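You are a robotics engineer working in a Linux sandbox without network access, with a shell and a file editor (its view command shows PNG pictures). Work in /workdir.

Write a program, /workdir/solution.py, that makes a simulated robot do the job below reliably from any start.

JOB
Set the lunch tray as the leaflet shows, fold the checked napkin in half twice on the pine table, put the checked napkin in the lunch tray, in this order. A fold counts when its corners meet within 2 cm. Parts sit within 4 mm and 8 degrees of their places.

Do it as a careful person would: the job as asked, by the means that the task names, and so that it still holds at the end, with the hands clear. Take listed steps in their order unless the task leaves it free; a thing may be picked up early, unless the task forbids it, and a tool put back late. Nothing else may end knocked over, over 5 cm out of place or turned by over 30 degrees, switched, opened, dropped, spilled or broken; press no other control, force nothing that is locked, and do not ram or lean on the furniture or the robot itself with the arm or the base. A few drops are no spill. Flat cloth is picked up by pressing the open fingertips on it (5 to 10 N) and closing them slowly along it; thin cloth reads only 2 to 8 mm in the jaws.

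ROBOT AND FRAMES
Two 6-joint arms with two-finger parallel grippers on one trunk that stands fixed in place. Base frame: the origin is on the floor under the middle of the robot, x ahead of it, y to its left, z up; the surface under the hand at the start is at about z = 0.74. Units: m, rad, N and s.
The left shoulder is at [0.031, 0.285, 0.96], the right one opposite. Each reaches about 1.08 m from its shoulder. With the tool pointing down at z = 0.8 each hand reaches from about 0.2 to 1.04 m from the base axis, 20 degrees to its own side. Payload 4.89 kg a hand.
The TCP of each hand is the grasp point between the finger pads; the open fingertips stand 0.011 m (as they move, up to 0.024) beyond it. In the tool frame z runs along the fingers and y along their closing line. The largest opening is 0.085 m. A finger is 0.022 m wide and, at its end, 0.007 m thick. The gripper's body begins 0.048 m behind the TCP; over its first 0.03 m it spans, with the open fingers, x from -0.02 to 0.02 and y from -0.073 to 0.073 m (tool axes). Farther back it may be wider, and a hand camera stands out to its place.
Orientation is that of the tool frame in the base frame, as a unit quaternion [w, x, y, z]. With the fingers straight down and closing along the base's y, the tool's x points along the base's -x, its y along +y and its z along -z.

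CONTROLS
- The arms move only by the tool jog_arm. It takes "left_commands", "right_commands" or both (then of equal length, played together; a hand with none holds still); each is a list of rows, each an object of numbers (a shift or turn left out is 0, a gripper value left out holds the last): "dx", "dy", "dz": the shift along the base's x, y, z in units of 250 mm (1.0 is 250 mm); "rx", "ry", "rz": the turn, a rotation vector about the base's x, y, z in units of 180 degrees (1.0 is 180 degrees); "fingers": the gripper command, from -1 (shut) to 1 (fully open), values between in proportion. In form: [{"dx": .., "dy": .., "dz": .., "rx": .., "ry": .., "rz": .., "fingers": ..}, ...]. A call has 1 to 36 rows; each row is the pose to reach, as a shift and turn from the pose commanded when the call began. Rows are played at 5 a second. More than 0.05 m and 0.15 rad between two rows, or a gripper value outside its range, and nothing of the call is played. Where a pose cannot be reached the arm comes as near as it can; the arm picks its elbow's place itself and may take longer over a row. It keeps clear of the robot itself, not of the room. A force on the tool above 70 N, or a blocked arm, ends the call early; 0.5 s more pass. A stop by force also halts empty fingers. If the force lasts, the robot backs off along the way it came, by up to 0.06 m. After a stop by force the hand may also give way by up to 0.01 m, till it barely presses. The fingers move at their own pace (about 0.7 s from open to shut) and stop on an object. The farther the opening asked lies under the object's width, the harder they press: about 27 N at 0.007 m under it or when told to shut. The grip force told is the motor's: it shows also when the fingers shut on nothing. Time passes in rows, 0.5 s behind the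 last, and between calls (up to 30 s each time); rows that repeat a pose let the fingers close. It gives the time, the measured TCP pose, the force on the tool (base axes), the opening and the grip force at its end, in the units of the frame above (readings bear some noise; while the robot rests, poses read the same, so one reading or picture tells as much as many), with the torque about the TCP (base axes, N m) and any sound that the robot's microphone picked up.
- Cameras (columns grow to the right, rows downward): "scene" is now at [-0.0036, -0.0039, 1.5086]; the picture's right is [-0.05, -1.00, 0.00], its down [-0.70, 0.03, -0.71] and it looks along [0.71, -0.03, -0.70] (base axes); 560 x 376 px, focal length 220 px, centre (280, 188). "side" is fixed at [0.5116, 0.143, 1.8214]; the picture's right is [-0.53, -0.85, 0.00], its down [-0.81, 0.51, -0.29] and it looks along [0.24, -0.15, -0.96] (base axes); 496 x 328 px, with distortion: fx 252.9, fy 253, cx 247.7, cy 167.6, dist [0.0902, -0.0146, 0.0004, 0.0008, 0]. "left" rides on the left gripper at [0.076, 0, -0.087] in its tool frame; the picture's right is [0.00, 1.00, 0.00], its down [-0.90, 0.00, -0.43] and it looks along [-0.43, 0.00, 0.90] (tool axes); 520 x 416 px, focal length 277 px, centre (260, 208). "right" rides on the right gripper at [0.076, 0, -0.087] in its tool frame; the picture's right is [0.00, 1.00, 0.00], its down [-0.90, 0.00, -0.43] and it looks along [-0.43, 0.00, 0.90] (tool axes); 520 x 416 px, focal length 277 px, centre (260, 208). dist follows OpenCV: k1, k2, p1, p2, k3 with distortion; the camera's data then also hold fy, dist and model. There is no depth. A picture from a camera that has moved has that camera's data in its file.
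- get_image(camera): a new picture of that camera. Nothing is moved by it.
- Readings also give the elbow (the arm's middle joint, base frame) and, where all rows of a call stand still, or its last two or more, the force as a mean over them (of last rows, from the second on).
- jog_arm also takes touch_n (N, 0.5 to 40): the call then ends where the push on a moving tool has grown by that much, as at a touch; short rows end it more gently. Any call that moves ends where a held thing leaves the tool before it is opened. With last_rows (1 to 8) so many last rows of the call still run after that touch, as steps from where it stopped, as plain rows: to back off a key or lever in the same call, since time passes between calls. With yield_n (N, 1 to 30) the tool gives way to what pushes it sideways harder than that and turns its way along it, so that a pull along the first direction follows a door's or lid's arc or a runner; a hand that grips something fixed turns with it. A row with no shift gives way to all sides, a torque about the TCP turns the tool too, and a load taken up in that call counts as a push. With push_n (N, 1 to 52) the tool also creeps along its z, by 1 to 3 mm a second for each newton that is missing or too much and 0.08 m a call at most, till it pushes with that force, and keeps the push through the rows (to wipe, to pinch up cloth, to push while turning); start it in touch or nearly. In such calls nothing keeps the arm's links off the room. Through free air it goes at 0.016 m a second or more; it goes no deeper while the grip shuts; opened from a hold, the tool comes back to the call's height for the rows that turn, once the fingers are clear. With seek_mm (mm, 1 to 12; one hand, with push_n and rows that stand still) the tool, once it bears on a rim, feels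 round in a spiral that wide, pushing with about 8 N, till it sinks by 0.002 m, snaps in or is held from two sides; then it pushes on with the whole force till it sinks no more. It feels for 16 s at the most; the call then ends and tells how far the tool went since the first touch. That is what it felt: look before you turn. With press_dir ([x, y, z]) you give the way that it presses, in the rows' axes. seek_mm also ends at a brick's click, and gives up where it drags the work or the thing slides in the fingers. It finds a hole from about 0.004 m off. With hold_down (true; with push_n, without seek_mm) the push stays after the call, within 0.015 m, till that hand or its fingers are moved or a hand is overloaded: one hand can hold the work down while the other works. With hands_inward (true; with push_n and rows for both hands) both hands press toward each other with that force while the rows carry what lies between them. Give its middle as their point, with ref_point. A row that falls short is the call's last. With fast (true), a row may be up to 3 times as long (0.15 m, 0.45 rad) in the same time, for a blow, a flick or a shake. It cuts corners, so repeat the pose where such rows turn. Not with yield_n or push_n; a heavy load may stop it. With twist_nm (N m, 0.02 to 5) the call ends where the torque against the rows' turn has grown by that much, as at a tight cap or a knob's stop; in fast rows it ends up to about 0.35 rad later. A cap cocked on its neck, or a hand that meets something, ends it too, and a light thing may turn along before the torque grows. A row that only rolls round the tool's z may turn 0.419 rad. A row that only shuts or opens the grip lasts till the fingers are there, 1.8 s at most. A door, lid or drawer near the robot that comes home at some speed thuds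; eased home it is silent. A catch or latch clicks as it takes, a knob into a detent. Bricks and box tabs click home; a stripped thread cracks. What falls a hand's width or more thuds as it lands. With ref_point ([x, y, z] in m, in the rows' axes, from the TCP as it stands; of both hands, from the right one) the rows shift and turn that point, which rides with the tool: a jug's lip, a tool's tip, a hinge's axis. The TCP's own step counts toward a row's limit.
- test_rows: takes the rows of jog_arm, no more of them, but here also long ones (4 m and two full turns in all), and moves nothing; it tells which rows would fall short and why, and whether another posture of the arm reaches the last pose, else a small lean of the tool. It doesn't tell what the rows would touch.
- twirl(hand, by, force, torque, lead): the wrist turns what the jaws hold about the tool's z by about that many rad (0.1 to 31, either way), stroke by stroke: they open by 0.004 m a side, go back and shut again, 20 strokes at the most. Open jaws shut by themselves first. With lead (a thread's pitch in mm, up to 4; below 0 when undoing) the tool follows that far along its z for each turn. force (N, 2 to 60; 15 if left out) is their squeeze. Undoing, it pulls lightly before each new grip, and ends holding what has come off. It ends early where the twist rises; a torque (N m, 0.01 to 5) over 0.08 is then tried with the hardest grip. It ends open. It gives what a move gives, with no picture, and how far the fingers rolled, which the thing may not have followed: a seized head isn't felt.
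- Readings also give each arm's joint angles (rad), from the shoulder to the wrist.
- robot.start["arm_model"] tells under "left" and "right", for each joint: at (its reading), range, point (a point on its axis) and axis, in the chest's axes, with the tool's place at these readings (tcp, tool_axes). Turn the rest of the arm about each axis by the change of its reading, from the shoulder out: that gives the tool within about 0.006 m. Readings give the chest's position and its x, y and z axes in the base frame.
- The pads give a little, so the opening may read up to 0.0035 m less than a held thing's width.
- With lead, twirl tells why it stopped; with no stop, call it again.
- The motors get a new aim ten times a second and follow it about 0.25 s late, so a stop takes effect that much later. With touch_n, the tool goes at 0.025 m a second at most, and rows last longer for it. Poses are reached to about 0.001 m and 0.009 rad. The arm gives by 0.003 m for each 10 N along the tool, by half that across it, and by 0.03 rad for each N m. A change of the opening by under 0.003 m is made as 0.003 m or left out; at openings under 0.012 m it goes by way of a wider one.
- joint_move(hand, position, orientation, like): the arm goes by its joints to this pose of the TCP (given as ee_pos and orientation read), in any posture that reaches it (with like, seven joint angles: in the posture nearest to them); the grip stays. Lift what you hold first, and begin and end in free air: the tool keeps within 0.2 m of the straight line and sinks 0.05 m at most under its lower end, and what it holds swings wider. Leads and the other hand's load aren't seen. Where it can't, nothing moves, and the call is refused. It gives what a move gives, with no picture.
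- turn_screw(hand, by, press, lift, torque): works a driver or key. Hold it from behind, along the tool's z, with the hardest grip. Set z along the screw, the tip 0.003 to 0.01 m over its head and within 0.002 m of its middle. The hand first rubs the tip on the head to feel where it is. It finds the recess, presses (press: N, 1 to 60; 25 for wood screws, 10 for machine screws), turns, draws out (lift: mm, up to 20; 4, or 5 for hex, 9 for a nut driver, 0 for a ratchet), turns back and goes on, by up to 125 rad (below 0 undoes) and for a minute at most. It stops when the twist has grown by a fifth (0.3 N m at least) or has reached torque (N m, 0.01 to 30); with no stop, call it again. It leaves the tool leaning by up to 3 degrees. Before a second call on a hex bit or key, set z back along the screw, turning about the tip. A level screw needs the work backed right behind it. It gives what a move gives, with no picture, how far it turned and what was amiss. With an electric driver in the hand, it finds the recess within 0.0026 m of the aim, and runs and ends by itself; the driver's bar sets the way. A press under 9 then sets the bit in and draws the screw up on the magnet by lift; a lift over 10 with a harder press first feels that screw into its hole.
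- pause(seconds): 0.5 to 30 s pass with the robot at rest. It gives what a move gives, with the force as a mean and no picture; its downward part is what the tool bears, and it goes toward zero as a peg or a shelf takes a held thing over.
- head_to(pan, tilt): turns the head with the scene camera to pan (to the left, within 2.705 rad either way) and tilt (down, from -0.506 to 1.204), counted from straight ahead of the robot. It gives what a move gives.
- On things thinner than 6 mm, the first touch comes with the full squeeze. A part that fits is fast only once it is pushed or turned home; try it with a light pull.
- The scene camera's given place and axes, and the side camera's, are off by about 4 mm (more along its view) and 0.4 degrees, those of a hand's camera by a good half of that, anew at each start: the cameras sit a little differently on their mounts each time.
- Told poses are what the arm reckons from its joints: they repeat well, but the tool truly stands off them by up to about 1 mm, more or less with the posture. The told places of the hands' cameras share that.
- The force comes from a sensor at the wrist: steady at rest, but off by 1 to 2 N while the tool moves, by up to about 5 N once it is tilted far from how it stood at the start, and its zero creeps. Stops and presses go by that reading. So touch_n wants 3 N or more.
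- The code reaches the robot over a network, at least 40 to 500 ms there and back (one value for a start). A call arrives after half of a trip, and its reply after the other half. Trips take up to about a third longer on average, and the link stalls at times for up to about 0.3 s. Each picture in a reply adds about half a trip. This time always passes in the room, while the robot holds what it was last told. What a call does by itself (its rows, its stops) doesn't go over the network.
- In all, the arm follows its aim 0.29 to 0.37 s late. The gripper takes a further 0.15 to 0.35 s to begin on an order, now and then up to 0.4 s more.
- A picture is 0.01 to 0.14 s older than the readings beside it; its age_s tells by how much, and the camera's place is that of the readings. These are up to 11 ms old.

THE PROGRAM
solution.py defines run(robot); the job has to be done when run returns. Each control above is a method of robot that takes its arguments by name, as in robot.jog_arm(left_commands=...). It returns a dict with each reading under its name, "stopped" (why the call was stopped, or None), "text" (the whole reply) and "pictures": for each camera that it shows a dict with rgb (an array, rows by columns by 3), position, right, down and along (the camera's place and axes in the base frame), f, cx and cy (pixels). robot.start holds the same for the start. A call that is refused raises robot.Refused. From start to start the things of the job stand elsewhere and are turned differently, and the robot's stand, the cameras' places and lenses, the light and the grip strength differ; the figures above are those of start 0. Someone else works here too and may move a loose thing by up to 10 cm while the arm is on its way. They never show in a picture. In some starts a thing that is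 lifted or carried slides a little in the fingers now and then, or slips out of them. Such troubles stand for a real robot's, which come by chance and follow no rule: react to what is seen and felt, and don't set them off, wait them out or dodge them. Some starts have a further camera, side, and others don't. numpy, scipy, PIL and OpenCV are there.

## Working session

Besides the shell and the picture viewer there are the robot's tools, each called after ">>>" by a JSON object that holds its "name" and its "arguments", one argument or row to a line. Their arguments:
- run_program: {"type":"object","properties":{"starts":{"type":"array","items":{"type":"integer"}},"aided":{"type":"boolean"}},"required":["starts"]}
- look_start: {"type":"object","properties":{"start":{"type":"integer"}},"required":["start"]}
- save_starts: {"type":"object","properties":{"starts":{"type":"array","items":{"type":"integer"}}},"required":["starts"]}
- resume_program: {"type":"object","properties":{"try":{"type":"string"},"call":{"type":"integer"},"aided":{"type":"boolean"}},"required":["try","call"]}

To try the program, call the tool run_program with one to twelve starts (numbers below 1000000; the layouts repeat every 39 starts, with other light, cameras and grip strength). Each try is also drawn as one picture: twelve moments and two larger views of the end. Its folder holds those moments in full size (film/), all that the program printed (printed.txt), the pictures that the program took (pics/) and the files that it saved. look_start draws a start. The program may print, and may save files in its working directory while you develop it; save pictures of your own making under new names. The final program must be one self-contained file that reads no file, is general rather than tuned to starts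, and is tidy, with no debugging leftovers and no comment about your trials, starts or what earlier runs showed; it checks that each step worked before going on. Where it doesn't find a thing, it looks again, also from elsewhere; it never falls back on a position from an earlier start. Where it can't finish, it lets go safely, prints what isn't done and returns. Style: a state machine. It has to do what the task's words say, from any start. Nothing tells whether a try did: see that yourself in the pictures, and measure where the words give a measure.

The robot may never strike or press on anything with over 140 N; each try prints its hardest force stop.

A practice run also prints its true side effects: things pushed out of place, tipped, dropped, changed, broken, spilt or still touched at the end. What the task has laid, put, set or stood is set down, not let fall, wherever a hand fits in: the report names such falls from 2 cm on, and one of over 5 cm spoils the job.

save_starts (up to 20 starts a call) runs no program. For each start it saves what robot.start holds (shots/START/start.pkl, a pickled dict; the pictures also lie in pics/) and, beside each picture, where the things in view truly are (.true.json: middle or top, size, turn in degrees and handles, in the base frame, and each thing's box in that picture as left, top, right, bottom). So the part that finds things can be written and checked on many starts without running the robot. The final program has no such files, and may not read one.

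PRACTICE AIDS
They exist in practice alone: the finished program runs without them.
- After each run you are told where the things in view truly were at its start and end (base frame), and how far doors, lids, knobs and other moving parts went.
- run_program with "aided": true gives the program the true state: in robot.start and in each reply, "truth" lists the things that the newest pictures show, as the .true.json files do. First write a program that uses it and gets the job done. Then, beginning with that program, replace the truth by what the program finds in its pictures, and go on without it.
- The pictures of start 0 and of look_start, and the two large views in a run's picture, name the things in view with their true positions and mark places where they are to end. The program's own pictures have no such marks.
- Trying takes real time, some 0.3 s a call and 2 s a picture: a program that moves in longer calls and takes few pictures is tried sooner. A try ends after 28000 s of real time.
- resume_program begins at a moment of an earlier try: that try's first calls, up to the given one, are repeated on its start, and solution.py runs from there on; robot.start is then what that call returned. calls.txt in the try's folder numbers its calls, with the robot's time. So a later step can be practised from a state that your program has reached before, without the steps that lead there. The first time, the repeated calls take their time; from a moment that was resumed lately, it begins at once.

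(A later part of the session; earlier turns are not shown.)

```bash
cd /workdir && cat src/d_job.py
```

```text
# --------------------------------------------------------------------- job

class State(Enum):
    SURVEY = auto()
    NEXT_PART = auto()
    FIND_PART = auto()
    RAISE_PART = auto()
    PICK_PART = auto()
    SEAT_PART = auto()
    PUT_BACK = auto()
    CHECK_PART = auto()
    CHECK_TRAY = auto()
    FIND_NAPKIN = auto()
    DRAW_NAPKIN = auto()
    FIRST_FOLD = auto()
    SECOND_FOLD = auto()
    TURN_NAPKIN = auto()
    CARRY_NAPKIN = auto()
    CHECK_NAPKIN = auto()
    DONE = auto()


RIGHT = ("right",)
PAD = np.array([0, 0, 0.012])           # the point between the pads that lies on a held part's axis
LEFT_PARKED = np.array([0.45, 0.52, 1.08, np.pi, 0, 0])
VANTAGES = ((0.62, -0.25), (0.82, -0.42), (0.62, 0.02), (0.8, -0.12), (0.55, -0.5), (0.68, 0.2))
PINCH_HALF = NAPKIN_SIDE / 2 - 0.018    # half the spacing of the hands on the flat napkin
GRIP_HALF = 0.057                       # and on the folded one
MIDLINE_SKEW = 0.016                    # the napkin is not cut quite square
OVERHANG = 0.012                        # how far the once folded napkin is laid over the table's edge
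LEAN = 0.7                              # the lean of the fingers that take it there


class Job:
    """The state machine: each state is a method that returns the next state."""

    def __init__(self, robot):
        self.robot = robot
        self.arms = Arms(robot)
        self.visits = Counter()
        self.pine = {}                  # the table's colour in each hand's camera
        self.mount = {hand: np.zeros(6) for hand in HANDS}      # and that camera's error on its mount
        self.edge = None                # x of the table's near edge
        self.tray = None
        self.feet = {}                  # where each part was last seen standing
        self.seated = []
        self.tray_checked = False
        self.part = None                # the part in work
        self.fallen = None              # where it lies and the heading of its top, if it has fallen over
        self.pick_pose = None           # where it was picked up, while it is held
        self.foot_in_view = None        # and where its foot then lay in the camera's frame
        self.seat_pose = None
        self.sheet = None               # the napkin as last seen
        self.expected = None            # where to look for it next
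        self.folds = 0
        self.napkin_turned = self.napkin_placed = False

    def run(self):
        state = State.SURVEY
        while state is not State.DONE:
            self.visits[state, self.part] += 1
            if self.visits[state, self.part] > 12:
                raise Unfinished(f"the step {state.name} keeps failing")
            state = getattr(self, state.name.lower())()

    def undone(self):
        steps = [f"stand the {part.name} in its pocket" for part in self.empty_pockets()]
        steps += ["fold the napkin twice"] * (self.folds != 2)
        return steps + ["put the napkin in the tray"] * (not self.napkin_placed)

    def give_up(self):
        """Set down whatever the hands hold and lift them clear."""
        if self.pick_pose is not None:
            self.put_back()
        hands = [hand for hand in HANDS if self.arms.reading[hand + "_grip_force"] > 3]
        if hands:
            inward = self.edge + 0.12 - np.mean([self.arms.aim[hand][0] for hand in hands])
            if inward > 0:
                self.arms.nudge(hands, inward * X + 0.05 * Z, step=0.015)
            drop = min(self.arms.aim[hand][2] for hand in hands) - TABLE - 0.035
            self.arms.nudge(hands, -max(drop, 0) * Z, step=0.005, touch_n=5)
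            self.arms.fingers(hands, max(map(self.arms.gap, hands)) + 0.02)
        for hand in HANDS:
            self.arms.nudge((hand,), max(TABLE + 0.22 - self.arms.aim[hand][2], 0) * Z, step=0.02)

    # ---- looking

    def look(self, hand="right"):
        picture = self.robot.get_image(camera=hand)["pictures"][hand]
        if hand not in self.pine:
            self.pine[hand] = pine_colour(picture)
        return View(picture, self.arms.gap(hand), self.pine[hand], self.mount[hand])

    def look_from(self, pose):
        self.travel(pose, FULL_GAP)
        return self.look()

    def travel(self, goal, gap=None, hand="right", height=0.185):
        """Take a hand to a pose, above all that stands on the table."""
        start = self.arms.aim[hand]
        way = self.skirting_leaflet(*(shifted(pose, max(TABLE + height - pose[2], 0) * Z) for pose in (start, goal)))
        middle = len(way) // 2
        way[middle - 1:middle + 1] = within_reach(hand, *way[middle - 1:middle + 1])
        arrived = self.arms.move({hand: [pose for pose in way if spare_reach(hand, pose) > 0.003] + [goal]}, gap)
        if not self.arms.reading["stopped"] and np.abs(self.arms.aim[hand] - goal).max() > 0.1:
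            raise Unfinished(f"the {hand} arm cannot follow its way")
        return arrived

    def skirting_leaflet(self, start, goal):
        """A way between two poses that keeps out of the room behind the tray."""
        way = [start, goal]
        if self.tray is not None and max(start[1], goal[1]) > self.tray.centre[1] - TRAY_HALF[1]:
            way[1:1] = [shifted(pose, min(self.tray.centre[0] + 0.105 - pose[0], 0) * X) for pose in way]
        return way

    def empty_pockets(self):
        return [part for part in PARTS if part not in self.seated]

    def obstacles(self):
        """All the parts but the one in work, as (foot, radius, height)."""
        return [(foot, part.radius, part.height) for part, foot in self.feet.items() if part != self.part]

    def find_tray(self, poses):
        """Look for the tray from these poses, then from one vantage after another; gives the view."""
        for pose in poses + [camera_over(point, 0.5) for point in VANTAGES]:
            view = self.look_from(pose)
            tray = search_tray(view, self.empty_pockets())
            if tray is not None:
                self.tray = tray
                self.feet.update({part: tray.point(part.pocket, TRAY_FLOOR) for part in self.seated})
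                return view
        raise Unfinished("the lunch tray was not found")

    def update_tray(self):
        return self.find_tray([sighting(self.tray.point((0.03, 0)), 0.42)])

    def vacant(self, views, grid):
        """The cells of the grid that lie on the table or the tray, apart from the seated parts."""
        allowed = table_region(views, grid)
        for part in self.seated:
            allowed &= np.linalg.norm(grid.xy - self.feet[part][:2], axis=2) > part.radius + 0.01
        return allowed

    def locate_parts(self, views, parts):
        """Note where these parts stand, on the table or in the tray; gives those that do not show."""
        grid = Grid((0.4, -0.72), (1.2, 0.45), 0.002)
        allowed = self.vacant(views, grid)
        for part in parts:
            self.feet.pop(part, None)
            foot = search_part(views, part, grid, self.tray, allowed)
            if foot is not None:
                self.feet[part] = foot
        return [part for part in parts if part not in self.feet]

    # ---- setting the tray

    def survey(self):
        """Find the tray, calibrate the camera on it, and find the table's edge and the parts."""
        self.arms.move({"left": [LEFT_PARKED]}, FULL_GAP)
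        views = [self.find_tray([camera_over((0.52, -0.25), 0.5, np.pi, 0)])]
        for offset, height, roll, tilt in (((-0.2, -0.04), 0.34, np.pi, 0), ((-0.08, -0.1), 0.36, 1.5, 0.45),
                                           ((-0.16, -0.04), 0.42, 0.25, 0.45), ((-0.02, -0.2), 0.42, 0.25, 0.45)):
            views.append(self.look_from(camera_over(self.tray.point(offset), height, roll, tilt)))
        self.mount["right"], self.tray = calibrate(views, self.tray)
        self.edge, missing = near_edge(views), self.locate_parts(views, PARTS)
        for point in VANTAGES:
            if missing or self.edge is None:
                views.append(self.look_from(camera_over(point, 0.42)))
                self.edge, missing = self.edge or near_edge(views), self.locate_parts(views, missing)
        if self.edge is None:
            raise Unfinished("the table's edge was not found")
        return State.NEXT_PART

    def next_part(self):
        self.part = next(iter(self.empty_pockets()), None)
        if self.part is not None:
            return State.PICK_PART if self.part in self.feet else State.FIND_PART
        if not self.tray_checked:
            return State.CHECK_TRAY
        return State.DONE if self.napkin_placed else State.FIND_NAPKIN

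    def find_part(self):
        """Look for the part in work, upright or fallen, from one vantage after another."""
        def fallen_near(point, reach, view):
            grid = Grid.around(point, reach, 0.002)
            return search_fallen(view, self.part, grid, self.tray, self.vacant([view], grid))

        last = self.feet.get(self.part, self.arms.aim["right"])
        views = []
        for point in (last[:2] - [0.06, 0], *VANTAGES):
            views.append(self.look_from(camera_over(point, 0.4)))
            self.fallen = fallen_near(point, 0.22, views[-1])
            if self.fallen:
                place, direction = self.fallen
                self.fallen = fallen_near(place, 0.1, self.look_from(sighting(place - 0.07 * heading(direction), 0.3)))
            if self.fallen:
                return State.RAISE_PART
            if not self.locate_parts(views, [self.part]):
                return State.PICK_PART
        raise Unfinished(f"the {self.part.name} was not found")

    def rating(self, pose, gap, room=0.02):
        """How good a pose is for holding a part: within reach, and with up to `room` round the hand."""
        return min(clearance([pose], gap, self.obstacles()), room) + 10 * min(lifting_reach(pose) - 0.01, 0)

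    def standing_pose(self, hold, tilt, gap):
        """The pose that stands a part, held at this height, on the roomiest spot along the table's edge.

        The hand lies nearly level: its wrist has to be beyond the edge and its fingers turned away from the forearm.
        """
        poses = [pose_with(PAD, at_height((self.edge + 0.06, y), hold), yaw, tilt)
                 for y in self.tray.centre[1] + np.arange(-0.3, 0.11, 0.025) for yaw in np.arange(0, 0.76, 0.25)]
        for pose in sorted(poses, key=lambda pose: -min(self.rating(pose, 0, 0.06), self.rating(pose, gap, 0.06))):
            if (pose[3] > wrist_of("right", pose)[1] + 0.3
                    and self.arms.can_reach("right", [shifted(pose, rise * Z) for rise in (0.18, -0.025)])):
                return pose
        raise Unfinished(f"there is no spot to stand the {self.part.name} on")

    def raise_part(self):
        """Grip the fallen part across its side, turn it upright and stand it on the table."""
        part, (place, direction) = self.part, self.fallen
        hold, width, tilt = min(part.height / 2, 0.05), 2 * part.radius, -0.42
        point = place + (hold - part.height / 2) * heading(direction) + max(part.radius, 0.019) * Z
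        grasps = [within_turn("right", pose_with(PAD, point, direction + skew, tilt))
                  for skew in (0, 0.06, -0.06, 0.12, -0.12)]
        grasp = max(grasps, key=lambda pose: min(spare_reach("right", pose), 0.004))
        stand = self.standing_pose(hold, tilt + np.pi / 2, width + 0.02)
        self.travel(shifted(grasp, 0.05 * Z), width + 0.02)
        if self.arms.move({"right": [grasp]}, step=0.008, touch_n=6):
            self.arms.fingers(RIGHT, 0.0)
        if self.holds(width):
            self.travel(shifted(stand, 0.015 * Z), height=0.21)
        if not self.holds(width):
            self.arms.fingers(RIGHT, width + 0.02)
            return self.lost_part()
        self.lower_part(0.028)
        self.release_part()
        self.feet[part] = at_height(stand[:3] + axes_of(stand) @ PAD, 0)
        return State.PICK_PART

    def hold_pose(self, foot, tilt, gap):
        """The pose that holds the upright part at this place with most room round the hand."""
        plane = wrist_of("right", camera_over(foot, 0.15))[1]
        poses = [pose_with(PAD, foot + self.part.grip[0] * Z, plane + roll, tilt) for roll in np.arange(0.2, 2.8, 0.1)]
        return max(poses, key=lambda pose: self.rating(pose, gap) - 0.003 * pose[3])

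    def pick_part(self):
        """Hover over the part, look, go down round it, look again and grip."""
        part, foot = self.part, self.feet[self.part]
        opening = 2 * part.radius + 0.022 if part.colour != "green" else part.grip[1] + 0.024
        for tilt in (0.45, 0.55, 0.65, 0.75):
            grasp = self.hold_pose(foot, tilt, opening)
            self.seat_pose = self.hold_pose(self.tray.point(part.pocket, TRAY_FLOOR), tilt, part.grip[1] + 0.009)
            if min(lifting_reach(grasp), lifting_reach(self.seat_pose)) > 0.008:
                break
        drop = (part.height - part.grip[0] + 0.028) * Z
        self.travel(shifted(grasp, drop), opening)
        view = self.look()
        seen = sighted_foot(view, part, foot)
        if seen is None:
            seen = search_part([view], part, Grid.around(foot, 0.13, 0.0015), self.tray)
            self.feet[part] = foot if seen is None else seen
            return State.FIND_PART if seen is None else State.PICK_PART
        self.feet[part] = seen
        if np.linalg.norm(seen - self.tray.point(part.pocket, TRAY_FLOOR)) < 0.004:
            self.seated.append(part)
            return State.NEXT_PART
        grasp = shifted(grasp, seen - foot)
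        arrived = self.arms.move({"right": [shifted(grasp, drop - 0.005 * Z), grasp]}, step=0.008, touch_n=6)
        view = self.look()
        seen = sighted_foot(view, part, seen)
        if not arrived or seen is None:
            self.arms.nudge(RIGHT, 0.08 * Z, step=0.02)
            return State.FIND_PART
        self.arms.fingers(RIGHT, 0.0)
        if not self.holds_part():
            self.arms.fingers(RIGHT, opening)
            return State.FIND_PART
        self.pick_pose, self.foot_in_view = grasp, (seen - view.origin) @ view.axes
        return State.SEAT_PART

    def holds(self, width):
        return abs(self.arms.gap("right") - width) < 0.005

    def holds_part(self):
        return self.holds(self.part.grip[1])

    def held_foot(self, view):
        """Where the held part's foot is: as gripped, and centred by the fingers."""
        expected = view.origin + view.axes @ self.foot_in_view
        foot, _, agreeing = measure_part(view, self.part, expected)
        across = view.axes[:, 0]
        return expected + across * ((foot - expected) @ across if agreeing > 0.25 else 0)

    def carry(self, goal):
        """Take the held part to a pose, low over the table, and round rather than over what is in the way."""
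        start, obstacles = self.arms.aim["right"], self.obstacles()
        known = np.array([start[:2], goal[:2]] + [foot[:2] for foot, _, _ in obstacles])
        turnings = Grid(known.min(axis=0), known.max(axis=0) + 0.001, 0.04).xy.reshape(-1, 2)
        turnings = sorted([start[:2], *turnings], key=lambda xy: np.linalg.norm(known[:2] - xy, axis=1).sum())

        def ways(height):
            level = TABLE + height + self.part.grip[0] + 0.011
            first, last = (np.r_[pose[:2], level, pose[3:]] for pose in (start, goal))
            for turning in turnings:
                for turned in (0.5, 0, 1):
                    middle = np.r_[turning, (first + turned * (last - first))[2:]]
                    yield self.skirting_leaflet(first, middle) + self.skirting_leaflet(middle, last)[1:]

        def free(way, height):
            poses = np.vstack([np.linspace(a, b, int(np.abs((b - a) * [1, 1, 1, 0.1, 0.1, 0.1]).max() / 0.012) + 2)
                               for a, b in zip(way, way[1:])])
            return (all(foot[2] + tall + 0.012 < TABLE + height
                        or np.linalg.norm(poses[:, :2] - foot[:2], axis=1).min() > radius + self.part.radius + 0.015
                        for foot, radius, tall in obstacles)
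                    and clearance(poses, self.part.grip[1], obstacles) > 0.012
                    and min(spare_reach("right", pose) for pose in poses[::3]) > 0.002)

        way = next((way for height in (0.043, 0.075, 0.095, 0.16) for way in ways(height) if free(way, height)),
                   next(ways(0.16)))
        return self.arms.move({"right": way}, step=0.025)

    def lower_part(self, depth):
        """Lower the held part till it bears on something."""
        self.arms.nudge(RIGHT, -depth * Z, step=0.0017, touch_n=4)

    def release_part(self):
        self.pick_pose = None
        self.arms.fingers(RIGHT, self.arms.gap("right") + 0.009)
        self.arms.nudge(RIGHT, (self.part.height - self.part.grip[0] + 0.03) * Z, step=0.015)

    def seat_part(self):
        """Carry the part to just before its pocket, sight both, and lower it in."""
        part = self.part
        self.carry(shifted(self.seat_pose, -0.055 * heading(self.seat_pose[3])))
        if not self.holds_part():
            return self.lost_part()
        view = self.look()
        foot = self.held_foot(view)
        for other, place in {**self.feet, part: foot}.items():
            view.hide(other, place)
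        tray, agreeing = self.tray.fitted(view, self.empty_pockets())
        if agreeing < 0.6:
            return State.PUT_BACK
        self.tray = tray
        mouth = tray.point(part.pocket, TRAY_TOP)
        shift = mouth + 0.014 * Z - foot
        self.arms.move({"right": [shifted(self.arms.aim["right"], shift * [1, 1, k]) for k in (0, 1)]}, step=0.025)
        if not self.holds_part():
            return self.lost_part()
        level = shifted(self.arms.aim["right"], mouth - self.held_foot(self.look()))
        rise = 0.011
        for offset in np.vstack([np.zeros(3), 0.0015 * circle(6), 0.003 * circle(12)]):
            self.arms.move({"right": [shifted(level, offset + rise * Z)]}, step=0.003)
            self.lower_part(rise + 0.027)
            rise = self.arms.aim["right"][2] - level[2] + 0.004
            if not self.holds_part():
                return self.lost_part()
            if rise < -0.002:
                self.release_part()
                return State.CHECK_PART
            self.arms.nudge(RIGHT, 0.004 * Z)
        return State.PUT_BACK

    def lost_part(self):
        """The part has slipped out: look for it where the hand is."""
        self.pick_pose, self.feet[self.part] = None, at_height(self.arms.aim["right"], 0)
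        self.arms.nudge(RIGHT, 0.05 * Z, step=0.015)
        return State.FIND_PART

    def put_back(self):
        """Stand the part where it was picked up and look for the tray anew."""
        self.carry(self.pick_pose)
        self.arms.move({"right": [shifted(self.pick_pose, 0.015 * Z)]}, step=0.015)
        if not self.holds_part():
            return self.lost_part()
        self.lower_part(0.022)
        self.release_part()
        self.update_tray()
        return State.PICK_PART

    def in_pocket(self, view, part, within):
        place = self.tray.point(part.pocket, TRAY_FLOOR)
        foot, swell, agreeing = measure_part(view, part, place)
        return agreeing > 0.35 and np.linalg.norm(foot - place) < within and abs(swell) < 0.09 * part.rim[1]

    def check_part(self):
        """See that the part stands on the floor of its pocket."""
        self.feet[self.part] = self.tray.point(self.part.pocket, TRAY_FLOOR)
        if not self.in_pocket(self.look(), self.part, 0.0035):
            return State.FIND_PART
        self.seated.append(self.part)
        return State.NEXT_PART

    def check_tray(self):
        """See that all the parts are still in their pockets."""
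        view = self.update_tray()
        self.seated = [part for part in PARTS if self.in_pocket(view, part, 0.006)]
        self.tray_checked = True
        return State.NEXT_PART
```

```bash
cd /workdir && cat src/b_see.py
```

```text
# ------------------------------------------------------------------ vision

CONVINCING = {"red": 0.5, "white": 0.58, "clear": 0.38, "green": 0.48, "black": 0.48, "fallen": 0.4}


def ramp(values, low, high):
    """0 at `low`, 1 at `high`, in proportion between them."""
    return np.clip((values - low) / (high - low), 0, 1).astype(np.float32)


def pine_colour(picture):
    """The colour of the table top, against which all other colours are judged."""
    rgb = cv2.blur(picture["rgb"].astype(np.float32), (3, 3)) + 4
    red, green, blue = rgb.transpose(2, 0, 1)
    wood = (green > 0.68 * red) & (green < 0.92 * red) & (blue < 0.75 * green) & (red > 70)
    return np.median(rgb[wood] if wood.sum() > 2000 else rgb.reshape(-1, 3), axis=0)


class Grid:
    """A level raster; rows run along x and columns along y."""

    def __init__(self, low, high, step):
        self.step = step
        self.xy = np.stack(np.meshgrid(np.arange(low[0], high[0], step),
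                                       np.arange(low[1], high[1], step), indexing="ij"), axis=-1)

    @classmethod
    def around(cls, point, reach, step):
        return cls(np.subtract(point[:2], reach), np.add(point[:2], reach), step)

    def points(self, height):
        return np.dstack([self.xy, np.full(self.xy.shape[:2], TABLE + height)])

    def peak(self, score):
        index = np.unravel_index(np.argmax(score), score.shape)
        return at_height(self.xy[index], 0), float(score[index])

    def polar(self, radius):
        """Distance and direction of each cell of a kernel that covers this radius."""
        reach = int(radius / self.step) + 1
        x, y = np.mgrid[-reach:reach + 1, -reach:reach + 1] * self.step
        return np.hypot(x, y), np.arctan2(y, x)


def correlate(image, kernel):
    return cv2.filter2D(image.astype(np.float32), -1, kernel.astype(np.float32),
                        borderType=cv2.BORDER_CONSTANT)


class View:
    """A hand camera's picture, with the hand itself masked out."""

    def __init__(self, picture, gap, pine, mount):
        self.picture = picture
        self.rgb = ((picture["rgb"].astype(np.float32) + 4) / pine).astype(np.float32)
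        self.centre = np.array([picture["cx"], picture["cy"]]) - 0.5
        self.free = self.clear_of_hand(gap)
        self.remount(mount)

    def remount(self, mount):
        """Correct the told place of the camera by a shift and a turn on its mount."""
        axes = np.column_stack([self.picture[key] for key in ("right", "down", "along")])
        self.origin = self.picture["position"] + axes @ mount[:3]
        self.axes = axes @ Rotation.from_rotvec(mount[3:]).as_matrix()

    def clear_of_hand(self, gap):
        free = np.ones(self.rgb.shape[:2], np.uint8)
        tip = 0.0255 - 1.75 * gap ** 2
        for side in (1, -1):
            def section(z, inner, outer, half):
                return [(x, side * y, z) for x in (-half, half) for y in (inner, outer)]
            heel = section(tip - 0.034, gap / 2 - 0.001, gap / 2 + 0.014, 0.013)
            pad = section(tip + 0.001, gap / 2 - 0.001, gap / 2 + 0.008, 0.012) + heel
            link = section(-0.055, 0.01 + gap / 5, 0.05 + gap / 3, 0.021) + heel
            palm = section(-0.05, 0, 0.07, 0.022) + section(-0.075, 0, 0.07, 0.027)
            for corners in (pad, link, palm):
                pixels = self.pixels((np.array(corners) - CAMERA_AT) @ CAMERA_AXES)
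                cv2.fillConvexPoly(free, cv2.convexHull(pixels.round().astype(np.int32)), 0)
        return cv2.erode(free, np.ones((3, 3), np.uint8)).astype(np.float32)

    def hide(self, part, foot):
        """Leave out what a part with its foot at this point covers."""
        ring = (part.radius + 0.001) * circle(16) + foot
        outline = self.project(np.vstack([ring, ring + part.height * Z]))
        cv2.fillConvexPoly(self.free, cv2.convexHull(outline.clip(-3000, 3000).astype(np.int32)), 0)

    def pixels(self, local):
        return self.centre + self.picture["f"] * local[..., :2] / np.maximum(local[..., 2:], 1e-3)

    def project(self, points):
        return self.pixels((points - self.origin) @ self.axes)

    def unproject(self, pixels, height):
        rays = np.concatenate([(pixels - self.centre) / self.picture["f"],
                               np.ones(pixels.shape[:-1] + (1,))], axis=-1) @ self.axes.T
        return self.origin + rays * (TABLE + height - self.origin[2]) / rays[..., 2:]

    def sample(self, points):
        """The colours at a 2-d array of points, and whether each point is in sight."""
        where = self.project(points).astype(np.float32)
        rgb = cv2.remap(self.rgb, where, None, cv2.INTER_CUBIC, borderMode=cv2.BORDER_REPLICATE)
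        seen = cv2.remap(self.free, where, None, cv2.INTER_NEAREST, borderValue=0)
        return np.maximum(rgb, 0.02), seen

    def trace(self, points, normals, reach, dark_line=False):
        """How far along its normal the edge at each point lies, and how clear it is."""
        offsets = np.linspace(-reach, reach, 41)
        lines = points[:, None] + offsets[:, None] * normals[:, None]
        rgb, seen = self.sample(lines)
        per_pixel = 41 / np.linalg.norm(self.project(lines[:, -1]) - self.project(lines[:, 0]), axis=1)
        rgb = cv2.GaussianBlur(np.sqrt(rgb), (0, 1), 0.6 * float(np.median(per_pixel)))
        slope = np.gradient(rgb, axis=1) * per_pixel[:, None, None]
        if dark_line:
            strength = np.gradient(slope[..., 0], axis=1) * per_pixel[:, None]
        else:
            strength = np.linalg.norm(slope, axis=2)
        best = np.argmax((strength * np.exp(-0.5 * (offsets / reach) ** 2))[:, 1:-1], axis=1) + 1
        before, peak, after = (strength[np.arange(len(best)), best + k] for k in (-1, 0, 1))
        fine = np.clip(0.5 * (before - after) / np.minimum(before - 2 * peak + after, -1e-9), -1, 1)
        return offsets[best] + fine * reach / 20, ramp(peak, 0.012, 0.05) * seen.min(axis=1)


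def likeness(rgb, colour):
    """How well each pixel fits the named colour, from 0 to 1."""
    red, green, blue = np.moveaxis(np.log(rgb), -1, 0)
    redness, yellowness = red - green + 0.2, green - blue + 0.36
    grey = ramp(np.abs(redness), 0.12, 0.07) * ramp(np.abs(yellowness), 0.17, 0.09)
    return {
        "red": lambda: ramp(redness, 0.2, 0.35) * ramp(yellowness, 0.18, 0.11),
        "white": lambda: grey * ramp(green, -0.2, 0.05),
        "pale": lambda: ramp(green, 0.0, 0.2),
        "black": lambda: grey * ramp(green, -0.1, -0.5),
        "green": lambda: ramp(redness, 0.08, -0.03) * ramp(yellowness, 0.15, 0.3),
        "gold": lambda: ramp(redness, -0.08, 0.0) * ramp(yellowness, 0.2, 0.4),
        "pine": lambda: ramp(yellowness, 0.14, 0.22) * ramp(np.abs(redness - 0.19), 0.09, 0.05),
        "walnut": lambda: ramp(redness, 0.19, 0.25) * ramp(yellowness, 0.08, 0.14) * ramp(green, -0.1, -0.3),
    }[colour]()


def slopes(image):
    """The image's gradient as complex numbers; squared, they do not tell which side is the brighter."""
    along_x, along_y = np.gradient(cv2.GaussianBlur(image, (0, 0), 0.7), axis=(0, 1))
    return along_x + 1j * along_y


def edge_field(rgb, seen):
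    """For each cell, how clear an edge is there (0 to 1), at twice the angle of its normal."""
    squares = slopes(np.sqrt(rgb)) ** 2
    return squares.sum(axis=2) * seen / (np.abs(squares).sum(axis=2) + 0.03 ** 2)


def outline_evidence(edges, outline):
    """For each cell, the share of an outline round it, given as an edge field, that shows."""
    shown = correlate(edges.real, outline.real) + correlate(edges.imag, outline.imag)
    return np.maximum(shown, 0) / np.abs(outline).sum()


def dark_lines(rgb):
    return ramp(cv2.morphologyEx(np.log(rgb[..., 0]), cv2.MORPH_BLACKHAT, np.ones((5, 5), np.uint8)), 0.1, 0.35)


def share(image, patch):
    """For each cell, the mean of the image over this patch round it."""
    return np.maximum(correlate(image, patch / patch.sum()), 0)


class Tray:
    """Where the tray lies."""

    def __init__(self, centre, yaw):
        self.centre, self.yaw = at_height(centre, 0), yaw

    def point(self, local, height=0.0):
        return self.centre + turn(Z, self.yaw) @ [local[0], local[1], height]

    def local(self, points):
        return (points[..., :2] - self.centre[:2]) @ turn(Z, self.yaw)[:2, :2]

    def ground(self, points, part):
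        """The heights on which this part would rest at these points."""
        local, overlap = self.local(points), part.radius / 2
        outside = (np.abs(local) - TRAY_HALF).max(axis=-1)
        on_block = (local[..., 0] > TRAY_INNER[0] - overlap) | (local[..., 1] < TRAY_INNER[1] + overlap)
        in_pocket = np.any([np.linalg.norm(local - (x, y), axis=-1) < radius - part.radius + 0.004
                            for x, y, radius in (other.pocket for other in PARTS) if radius > part.radius], axis=0)
        return np.select([outside > overlap, in_pocket, on_block, outside > -0.008 - overlap],
                         [0, TRAY_FLOOR, TRAY_TOP, TRAY_WALL], TRAY_FLOOR)

    def outline(self, empty):
        """Points and outward normals of the top edges: the outer sides first, then the inner ones."""
        (far, left), (inner_x, inner_y) = TRAY_HALF, TRAY_INNER
        points, normals = [], []
        for start, end, normal in (((far, -left), (far, left), X), ((-far, -left), (far, -left), -Y),
                                   ((inner_x, inner_y), (inner_x, left), -X),
                                   ((-far, inner_y), (inner_x, inner_y), Y)):
            points.append(np.linspace([*start, 0], [*end, 0], 32)[2:-2])
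            normals.append(np.tile(normal, (28, 1)))
        for part in empty:
            points.append(np.array([*part.pocket[:2], 0]) + part.pocket[2] * circle(40))
            normals.append(-circle(40))
        rotation = turn(Z, self.yaw)
        return np.vstack(points) @ rotation.T + self.centre + TRAY_TOP * Z, np.vstack(normals) @ rotation.T

    def trace(self, view, empty, reach):
        """The outline with its offsets in this view; outer edges count only where their wall is hidden."""
        points, normals = self.outline(empty)
        offsets, clear = view.trace(points, normals, reach)
        clear[:56] *= (((view.origin - points) * normals).sum(axis=1) < 0)[:56]
        return points, normals, offsets, clear

    def fitted(self, view, empty, reaches=(0.006, 0.003, 0.002)):
        """The tray that fits the edges in this view best, and the share of them that agree."""
        tray, agreeing = self, 0.0
        for reach in reaches:
            points, normals, offsets, clear = tray.trace(view, empty, reach)
            if clear.sum() < 25:
                return self, 0.0
            lever = np.cross(points - tray.centre, normals)[:, 2]
            step, residual = robust_solve(np.column_stack([normals[:, :2], lever]), offsets, reach / 5, clear)
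            tray = Tray(tray.centre[:2] + step[:2], tray.yaw + step[2])
            agreeing = clear[np.abs(residual) < 0.0007].sum() / clear.sum()
        return tray, agreeing


def search_tray(view, empty):
    """Find the tray anywhere on the table; None if it does not show."""
    grid = Grid((0.35, -0.75), (1.25, 0.45), 0.003)
    rgb, seen = view.sample(grid.points(TRAY_TOP))
    wood = (likeness(rgb, "walnut") - likeness(rgb, "pine")) * seen
    distance, angle = grid.polar(0.22)
    best = (0.0, None)
    for yaw in np.arange(-0.4, 0.41, 0.05):
        beyond = np.maximum(np.abs(distance * np.cos(angle - yaw)) - TRAY_HALF[0],
                            np.abs(distance * np.sin(angle - yaw)) - TRAY_HALF[1])
        inside, outside = (beyond < 0) & (beyond > -0.025), (beyond > 0) & (beyond < 0.025)
        centre, score = grid.peak(correlate(wood, inside / inside.sum() - outside / outside.sum()))
        if score > best[0]:
            best = (score, Tray(centre, yaw))
    if best[0] < 0.5:
        return None
    tray, agreeing = best[1].fitted(view, empty, (0.012, 0.008, 0.005, 0.003))
    return tray if agreeing > 0.4 else None


def calibrate(views, tray):
    """The camera's error on its mount that makes all views of the empty tray agree."""
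    marks = []
    for view in views:
        fit, agreeing = tray.fitted(view, PARTS, (0.01, 0.006, 0.003))
        points, normals, offsets, clear = fit.trace(view, PARTS, 0.003)
        marks.append((view.project(points + offsets[:, None] * normals), clear * (agreeing > 0.4)))

    def misfit(values):
        points, normals = Tray(values[6:8], values[8]).outline(PARTS)
        for view in views:
            view.remount(values[:6])
        return np.concatenate([((view.unproject(pixels, TRAY_TOP) - points) * normals).sum(axis=1)
                               for view, (pixels, _) in zip(views, marks)])

    def cost(values, weights):
        return np.r_[misfit(values) * weights / 0.003, values[:3] / 0.002, values[3:6] / 0.004]

    guess = np.r_[np.zeros(6), tray.centre[:2], tray.yaw]
    for width in (0.005, 0.002, 0.001, 0.001):
        weights = np.concatenate([clear for _, clear in marks]) / (1 + (misfit(guess) / width) ** 2)
        guess = least_squares(cost, guess, args=(weights,), x_scale=0.001).x
    misfit(guess)
    return guess[:6], Tray(guess[6:8], guess[8])


def part_evidence(view, part, grid, foot):
    """For each cell, how much it looks as if the part stood there, and how well that shows."""
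    height, radius = part.rim
    rgb, seen = view.sample(grid.points(foot + height))
    distance, angle = grid.polar(radius + 0.008)
    ring, disc = np.exp(-0.5 * ((distance - radius) / 0.0012) ** 2), distance < 0.8 * radius
    in_sight = share(seen, ring)
    rim = outline_evidence(edge_field(rgb, seen), ring * np.exp(2j * angle)) / np.maximum(in_sight, 0.6)
    if part.colour == "clear":
        colour = share(dark_lines(rgb) * seen, np.abs(distance - radius) < 0.0012) / np.maximum(in_sight, 0.6)
    elif part.colour == "green":
        cap = share(likeness(rgb, "gold") * seen, disc)
        rgb, seen = view.sample(grid.points(foot + 0.08))
        colour = cap * ramp(share(likeness(rgb, "green") * seen, distance < 0.021), 0.03, 0.25)
    else:
        match = likeness(rgb, part.colour) * seen
        around = (distance > radius + 0.003) & (distance < radius + 0.008)
        colour = share(match, disc) * ramp(share(match, around), 0.8, 0.3)
    return np.sqrt(rim * colour), ramp(in_sight, 0.5, 0.9)


def search_part(views, part, grid, tray, allowed=True):
    """The foot of the upright part by all these views together; None if it does not show."""
    ground = tray.ground(grid.xy, part)
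    best, found = CONVINCING[part.colour], None
    for level in np.unique(ground):
        evidence = [part_evidence(view, part, grid, level) for view in views]
        score = sum(score * sight for score, sight in evidence) / (sum(sight for _, sight in evidence) + 0.2)
        place, top = grid.peak(score * (allowed & (ground == level)))
        if top > best:
            best, found = top, at_height(place, level)
    return found


def fallen_evidence(view, part, grid, level):
    """For one heading of its top after another, how much each cell looks like the middle of the fallen part."""
    ends, radii, colours = zip(*part.bands)
    rgb, seen = view.sample(grid.points(level + part.radius))
    edges, matches = edge_field(rgb, seen), {"clear": dark_lines(rgb) * seen}
    rgb, seen = view.sample(grid.points(level + 1.8 * part.radius))
    matches.update({colour: likeness(rgb, colour) * seen for colour in set(colours) - {"clear", None}})
    distance, angle = grid.polar(part.height / 2 + 0.016)
    for direction in np.radians(np.arange(0, 360, 5)):
        along, across = part.height / 2 + distance * np.cos(angle - direction), distance * np.sin(angle - direction)
        inside = np.interp(along, ends, radii) - np.abs(across)
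        body = ramp(np.minimum(inside, np.minimum(along, part.height - along)), -grid.step / 2, grid.step / 2)
        strips = [inside > 0.005]
        if part.colour == "clear":          # glass shows only as a dark line down each side
            strips = [(np.abs(inside - 0.002) < 0.002) & (side * across > 0) for side in (1, -1)]
        fits = [share(matches[colour], strip & (along > start) & (along < end))
                for start, end, colour in zip((0, *ends), ends, colours) if colour for strip in strips]
        yield direction, np.sqrt(outline_evidence(edges, slopes(body) ** 2) * np.prod(fits, axis=0) ** (1 / len(fits)))


def search_fallen(view, part, grid, tray, allowed):
    """The point under the middle of the part and the heading of its top, if it looks fallen rather than upright."""
    ground = tray.ground(grid.xy, part)
    upright = sum(part_evidence(view, part, grid, level)[0] * (ground == level) for level in np.unique(ground))
    upright = cv2.dilate(upright, np.ones((31, 31)))
    best, found = CONVINCING["fallen"], None
    for level in np.unique(ground):
        for direction, score in fallen_evidence(view, part, grid, level):
            place, top = grid.peak(score * (allowed & (ground == level) & (score > upright)))
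            if top > best:
                best, found = top, (at_height(place, level), direction)
    return found


def measure_part(view, part, foot):
    """Fit the part's rim near `foot` (a point under it): the foot, the error of size, the share that fits."""
    height, radius = part.rim
    foot, swell, agreeing = np.array(foot), 0.0, 0.0
    normals = circle(72)
    shown = np.ones(72)
    if height < part.height:            # a dome: towards the camera its body hides the outline
        towards = (view.origin - foot) * [1, 1, 0]
        shown = normals @ towards < 0.45 * np.linalg.norm(towards)
    for reach in (0.005, 0.003, 0.002):
        points = foot + height * Z + (radius + swell) * normals
        offsets, clear = view.trace(points, normals, reach, dark_line=part.colour == "clear")
        clear = clear * shown
        if clear.sum() < 10:
            return foot, swell, 0.0
        step, residual = robust_solve(np.column_stack([normals[:, :2], np.ones(72)]), offsets, reach / 6, clear)
        foot[:2] += step[:2]
        swell += step[2]
        agreeing = clear[np.abs(residual) < 0.0005].sum() / shown.sum()
    return foot, swell, agreeing


def sighted_foot(view, part, foot):
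    """The part's foot as measured near `foot`; None if its rim does not show there."""
    foot, swell, agreeing = measure_part(view, part, foot)
    return foot if agreeing > 0.45 and abs(swell) < 0.0012 else None


def table_region(views, grid):
    """The cells of the grid that lie on the pine table."""
    wood = np.zeros(grid.xy.shape[:2], bool)
    for view in views:
        rgb, seen = view.sample(grid.points(0))
        wood |= np.maximum(likeness(rgb, "pine"), likeness(rgb, "walnut")) * seen > 0.5
    wood = cv2.morphologyEx(wood.astype(np.uint8), cv2.MORPH_OPEN, np.ones((5, 5), np.uint8))
    region = np.zeros_like(wood)
    patches = cv2.findContours(wood, cv2.RETR_EXTERNAL, cv2.CHAIN_APPROX_SIMPLE)[0]
    if patches:
        cv2.fillConvexPoly(region, cv2.convexHull(max(patches, key=cv2.contourArea)), 1)
    return region > 0


def near_edge(views):
    """The x of the table's near edge, by the views from above the table; None if it does not show."""
    grid = Grid((0.3, -0.6), (0.85, 0.5), 0.001)
    found = []
    for view in views:
        rgb, seen = view.sample(grid.points(0))
        wood = cv2.blur(likeness(rgb, "pine") * seen, (1, 3))
        step = correlate(wood - (1 - wood) * seen, np.r_[-np.ones(15), 0, np.ones(15)][:, None] / 30)
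        edge = grid.xy[step.argmax(axis=0), 0, 0][step.max(axis=0) > 0.85]
        found += list(edge[edge < view.origin[0] - 0.02])
    return float(np.median(found)) + grid.step if len(found) >= 50 else None


def cloth_mask(view, grid):
    """The cells of a millimetre grid that show checked cloth, and those in sight."""
    rgb, seen = view.sample(grid.points(0.002))
    red, green, blue = np.moveaxis(np.log(cv2.blur(rgb, (3, 3))), -1, 0)
    undyed = (green - blue < -0.2) & (seen > 0)
    checks = cv2.morphologyEx((undyed & (red - green > 0.06)).astype(np.uint8), cv2.MORPH_OPEN, np.ones((5, 5)))
    near_checks = cv2.dilate(checks, cv2.getStructuringElement(cv2.MORPH_ELLIPSE, (45, 45))) > 0
    cloth = (undyed & near_checks & ((red - green > -0.02) | (green > -0.25))).astype(np.uint8)
    for operation in (cv2.MORPH_CLOSE, cv2.MORPH_OPEN):
        cloth = cv2.morphologyEx(cloth, operation, np.ones((5, 5)))
    return cloth, seen


def napkin_outline(view, edge):
    """Points round as much of the checked napkin as lies beyond the table's edge; None if it does not show."""
    grid = Grid((edge + 0.003, -0.45), (edge + 0.65, 0.75), 0.001)
    patches = cv2.findContours(cloth_mask(view, grid)[0], cv2.RETR_EXTERNAL, cv2.CHAIN_APPROX_NONE)[0]
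    largest = max(patches, key=cv2.contourArea, default=None)
    if largest is None or cv2.contourArea(largest) < 4000:
        return None
    return grid.points(0)[largest[:, 0, 1], largest[:, 0, 0]]


class Sheet:
    """The napkin's outline, taken as a four-cornered sheet."""

    def __init__(self, outline):
        flat = (1000 * outline[:, :2]).astype(np.float32)
        box = cv2.minAreaRect(flat)
        yaw = (np.radians(box[2]) + np.pi / 4) % (np.pi / 2) - np.pi / 4
        corners = []
        for diagonal in (heading(yaw + np.pi * k / 4) for k in (3, 5, 7, 1)):
            out = outline @ diagonal
            tip = outline[out > out.max() - 0.008].mean(axis=0)
            corners.append(tip + (0.5 * (out.max() - tip @ diagonal) + 0.003) * diagonal)
        self.corners = near_left, near_right, far_right, far_left = np.array(corners)
        self.centre = self.corners.mean(axis=0)
        self.near, self.far = (near_left + near_right) / 2, (far_left + far_right) / 2
        self.yaw = np.arctan2(*(self.far - self.near)[1::-1])
        self.length = np.linalg.norm(self.far - self.near)
        self.width = np.linalg.norm(near_left + far_left - near_right - far_right) / 2
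        self.filled = cv2.contourArea(flat) / (box[1][0] * box[1][1])

    def folds(self):
        """How often the napkin is folded in half, judged by its size; None if it fits no neat fold."""
        for count, (length, width) in enumerate(np.array([(1, 1), (1, 0.5), (0.5, 0.5)]) * NAPKIN_SIDE):
            if -0.07 < self.length - length < 0.02 and abs(self.width - width) < 0.02 and self.filled > 0.82:
                return count
        return None

    def still_there(self, view):
        """Whether the cloth still covers the table in what this view shows of its place."""
        grid = Grid.around(self.centre, 0.25, 0.001)
        rgb, seen = view.sample(grid.points(0.002))
        place = np.zeros(seen.shape, np.uint8)
        cv2.fillConvexPoly(place, ((self.corners[:, :2] - grid.xy[0, 0]) / grid.step)[:, ::-1].astype(np.int32), 1)
        inner = cv2.erode(place, np.ones((21, 21))) > 0
        return (likeness(cv2.blur(rgb, (5, 5)), "pine") * seen)[inner].sum() < 300


def far_end(outline):
    """The middle of the far end of a strip that runs away from the robot."""
    end = outline[outline[:, 0] > outline[:, 0].max() - 0.05]
    middle = (end[:, 1].min() + end[:, 1].max()) / 2
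    aside = np.abs(end[:, 1] - middle)
    x = np.median(end[aside < 0.06, 0])
    sides = end[(aside > 0.06) & (end[:, 0] < x - 0.008), 1]
    return at_height((x, (np.median(sides[sides < middle]) + np.median(sides[sides > middle])) / 2), 0)
```

```bash
cd /workdir && cat dev/exp25.py; echo -----; cat dev/exp24.py; echo -----; cat dev/wrap.py; echo ----; cat dev/clothonly.py; echo ----; cat dev/t_pin.py; echo ---; cat dev/resume.py
```

```text
def first_fold(self):
    self.arms.take_bearings(); print('HANDS',self.arms.aim); _nap(force=True)
    down={h:self.arms.aim[h].copy() for h in HANDS}
    for h in HANDS: down[h]=shifted(down[h],np.array(TUNE.get('sh',[0,0,0]))*0.001)
    def pics(): self.robot.get_image(camera='right')
    pics()
    o=TUNE.get('open',0.035)
    gaps=[o]*4+list(np.linspace(o-0.005,0,7))+[0]
    self.arms.play({hand:[down[hand]]*len(gaps) for hand in HANDS},gaps,push_n=7,press_dir=[0,0,-1])
    pics()
    for dz in (0.012,0.015,0.025,0.04,0.05,0.05):
        self.arms.nudge(HANDS,dz*Z,step=0.016); pics()
    return State.DONE
Job.first_fold=_state("FIRST_FOLD",first_fold)
-----

def first_fold(self):
    """Pinch both ends of the napkin's midline, lift till the halves hang together, and lay them down.

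    The strip is laid beside the tray, with one end just over the table's edge.
    """
    centre, yaw = self.sheet.centre, self.sheet.yaw + MIDLINE_SKEW
    self.arms.take_bearings(); print('GAPS',self.arms.gap('left'),self.arms.gap('right')); _nap(force=True)
    def pics():
        self.robot.get_image(camera='right'); self.robot.get_image(camera='scene')
    pics()
    x = self.edge + NAPKIN_SIDE / 2
    for y in self.tray.point(TRAY_HALF)[1] + np.arange(0.04, 0.2, 0.01):
        if abs(pair((x + 0.005, y), -np.pi / 2, PINCH_HALF, 0.01, -0.25, True)["left"][4]) < 0.2:
            break
    laying = [(x + inward, y + aside, -np.pi / 2, height, lean) for inward, aside, height, lean in (
        (0.005, 0.21, 0.19, 0), (0.005, 0.21, 0.155, 0), (0.005, 0.15, 0.132, 0), (0.005, 0.09, 0.077, -0.1),
        (0.005, 0.01, 0.007, -0.25), (-OVERHANG, 0, 0.007, -0.25))]
    self.glide([(*centre[:2], yaw, 0.002, 0), (*centre[:2], yaw, 0.19, 0), laying[0]], PINCH_HALF, alike=True)
    pics(); self.arms.take_bearings()
    self.glide(laying, PINCH_HALF, alike=True)
    pics(); self.arms.fingers(HANDS,0.025); pics(); self.arms.nudge(HANDS,0.03*Z,step=0.008); pics(); self.arms.nudge(HANDS,0.1*Z); pics()
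    return State.DONE
    self.expected, self.folds = at_height((x, y + 0.08), 0), 1
    return State.FIND_NAPKIN

Job.first_fold=_state("FIRST_FOLD",first_fold)
-----


# ---- development logging
import json as _json, traceback as _tb, builtins as _bi
np.set_printoptions(precision=4,suppress=True,linewidth=200)
_log=open('log.txt','w')
def print(*a): _bi.print(*a,file=_log,flush=True)
_SH=[]; TRUTH={}; TUNE={}
class _Robot:
    def __init__(s,r): s.r=r; s.start=r.start; s.Refused=r.Refused; s.last=r.start; s.n=0; s.note(r.start)
    def note(s,rep):
        for t in rep.get('truth') or []: TRUTH[t['name']+('_top' if 'top' in t else '')]=t
    def jog_arm(s,**k):
        rep=s.last=s.r.jog_arm(**k); s.n+=1
        snd=[l for l in rep['text'].split('\n') if 'sound' in l or 'heard' in l]
        print('  #%d t%.0f'%(s.n,rep['t']),*['%s%d %s F%s g%.4f'%(h[0],len(k[h+'_commands']),rep[h+'_ee_pos'],rep[h+'_wrist_force'],rep[h+'_finger_gap']) for h in HANDS if h+'_commands' in k],{a:b for a,b in k.items() if 'comm' not in a} or '',('STOP '+rep['stopped'][:90]) if rep['stopped'] else '',*snd); s.note(rep); _nap()
        return rep
    def get_image(s,camera):
        rep=s.r.get_image(camera=camera); s.n+=1; s.note(rep)
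        _SH.append(dict(tag=_ST[0],cam=camera,truth=rep.get('truth'),pos=s.last['right_ee_pos'],quat=s.last['right_orientation'],gap=s.last['right_finger_gap'],n=s.n)); _json.dump(_SH,open('shots.json','w'))
        print('  #%d picture'%s.n,camera); _nap(); return rep
    def __getattr__(s,n):
        def f(**k): s.n+=1; return getattr(s.r,n)(**k)
        return f
_ST=['']; _LN=[None]
def _nap(tag='      nap',force=False):
    if not ('NAPKIN' in _ST[0] or 'FOLD' in _ST[0]) or 'checked napkin' not in TRUTH: return
    C=np.array(TRUTH['checked napkin']['own_corners']); e=TRUTH['pine table_top']['top'][0]-0.36
    if not force and _LN[0] is not None and np.abs(C-_LN[0]).max()<0.0015: return
    _LN[0]=C
    print(tag,' '.join('(%d %d %d)'%tuple(np.round(1000*(c-[e,0,0.74]))) for c in C),'spread %.0f'%(1000*max(np.linalg.norm(p-q) for p in C for q in C)))
import pickle as _pk, base64 as _b64
_KEPT=[]; _RESUME=None
def _plain(v):
    if isinstance(v,(Tray,Sheet)): return ('OBJ',type(v).__name__,v.__dict__)
    if isinstance(v,Part): return ('PART',v.name)
    if isinstance(v,dict): return {_plain(k):_plain(x) for k,x in v.items()}
    if isinstance(v,list): return [_plain(x) for x in v]
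    return v
def _unplain(v):
    if isinstance(v,tuple) and v and isinstance(v[0],str):
        if v[0]=='OBJ': o=object.__new__(globals()[v[1]]); o.__dict__.update(v[2]); return o
        if v[0]=='PART': return next(p for p in PARTS if p.name==v[1])
    if isinstance(v,dict): return {_unplain(k):_unplain(x) for k,x in v.items()}
    if isinstance(v,list): return [_unplain(x) for x in v]
    return v
def _keep(job,n):
    _KEPT.append(dict(n=job.robot.n,state=n,aim=job.arms.aim.copy(),truth=dict(TRUTH),tune=dict(TUNE),job={k:_plain(v) for k,v in job.__dict__.items() if k not in ('robot','arms','visits')}))
    _pk.dump(_KEPT,open('kept.pkl','wb'))
_survey=Job.survey
def _resumed(self):
    if not _RESUME: return _survey(self)
    k=_pk.loads(_b64.b64decode(_RESUME)); self.__dict__.update(_unplain(k['job'])); self.arms.aim=k['aim']; self.robot.n=k['n']
    for a,b in k['truth'].items(): TRUTH.setdefault(a,b)
    for a,b in k['tune'].items(): TUNE.setdefault(a,b)
    return State[k['state']]
Job.survey=_resumed
def _state(n,f):
    def g(self):
        _ST[0]=n+' '+(self.part.name if self.part else ''); print('STATE',_ST[0]); _keep(self,n); r=f(self); _nap('RESULT '+n,True); return r
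    return g
for _s in State:
    if hasattr(Job,_s.name.lower()): setattr(Job,_s.name.lower(),_state(_s.name,getattr(Job,_s.name.lower())))
def _short(v):
    if isinstance(v,Tray): return 'Tray(%s %.4f)'%(v.centre[:2],v.yaw)
    if isinstance(v,Sheet): return 'Sheet(%s L%.4f W%.4f yaw%.3f fill%.2f)'%((v.corners[:,:2]*1000).round().astype(int).tolist(),v.length,v.width,v.yaw,v.filled)
    if isinstance(v,(tuple,list)): return ' '.join(map(_short,v))
    if isinstance(v,(float,np.floating)): return '%.4f'%v
    return getattr(v,'name',None) or str(v).replace('\n','')
def _spy(f):
    def g(*a,**k):
        r=f(*a,**k); print('   ',f.__name__,_short(r)); return r
    return g
for _n in ('measure_part','search_part','calibrate','search_tray','search_fallen','near_edge','far_end'):
    if _n in globals(): globals()[_n]=_spy(globals()[_n])
Tray.fitted=_spy(Tray.fitted); Job.held_foot=_spy(Job.held_foot); Sheet.still_there=_spy(Sheet.still_there); Job.in_pocket=_spy(Job.in_pocket)
_play=Arms.play
def _play2(self,paths,*a,**k):
    r=_play(self,paths,*a,**k)
    if not r and not self.reading['stopped']: print('   SHORT',*[(h,self.measured(h)-p[-1]) for h,p in paths.items()],[l for l in self.reading['text'].split('\n') if len(l)>70])
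    return r
Arms.play=_play2
_sn=Job.sight_napkin
def _sn2(self,*a):
    r=_sn(self,*a); print('    sheet',_short(self.sheet),self.sheet.folds()); return r
Job.sight_napkin=_sn2
_run=run; VARIANTS={}; IDS={}
def run(robot):
    TUNE.update(VARIANTS.get(IDS.get(tuple(robot.start['left_ee_pos'])),{})); print('TUNE',TUNE)
    try: _run(_Robot(robot))
    except Exception: print('CRASH',_tb.format_exc())
    print('END')
----
def _skip(self):
    self.part=None; return State.FIND_NAPKIN
Job.next_part=_skip
Job.locate_parts=lambda self,views,parts: []
Job.check_tray=lambda self: State.DONE
----
import re,glob,sys,numpy as np
def naps(l): return np.array([list(map(int,t.split())) for t in re.findall(r'\(([-\d ]+)\)',l)])
for d in sorted(sum((glob.glob('runs/%s_*'%r) for r in sys.argv[1:]),[])):
    try: L=open(d+'/log.txt').read().split('\n')
    except: continue
    k=[i for i,l in enumerate(L) if l.startswith('STATE FIRST')]
    if not k: continue
    k=k[-1]
    try:
        p=next(i for i in range(k,len(L)) if 'push_n' in L[i]); n=int(re.search(r'#(\d+)',L[p])[1])
    except StopIteration: continue
    T={int(l.split()[0]):float(l.split()[1]) for l in open(d+'/calls.txt') if l[0].isdigit()}
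    C0=naps([l for l in L[:p] if l.startswith('RESULT') or ' nap ' in l][-1])
    N=[naps(l) for l in L[p:p+6] if ' nap ' in l]
    res=naps(next(l for l in L[p:] if l.startswith('RESULT')))
    P=[np.array(eval(x))*1000 for x in re.findall(r'[lr]\d+ (\[[^]]*\])',L[p])]
    import json
    e=[t for s in json.load(open(d+'/shots.json')) for t in s['truth'] or [] if t['name']=='pine table'][0]['top'][0]*1000-360
    o=[]
    for q,(a,b) in zip(P,((0,3),(1,2))):
        m=(C0[a]+C0[b])[:2]/2+[e,0]; u=(C0[b]-C0[a])[:2]/np.linalg.norm((C0[b]-C0[a])[:2]); v=np.array([-u[1],u[0]])*(1 if a else -1)
        o+=[(q[:2]-m)@u,(q[:2]-m)@v]
    print(d[5:].replace('start',''),'dur %.1f'%(T[n]-T[n-1]) if n in T else '','L x%.1f in%.1f R x%.1f in%.1f'%tuple(o),'hang z',N[1][:,2] if len(N)>1 else '','res',(res[0]-res[3])[:2],(res[1]-res[2])[:2],re.findall(r'g0\.0*(\d+)',L[p]))
---
import sys,pickle,base64
K=[k for k in pickle.load(open(sys.argv[1]+'/kept.pkl','rb')) if k['state']==sys.argv[2]][int(sys.argv[3]) if len(sys.argv)>3 else -1]
open('tmp/resume.py','w').write('_RESUME=%r\n'%base64.b64encode(pickle.dumps(K)))
print('call',K['n'])
```

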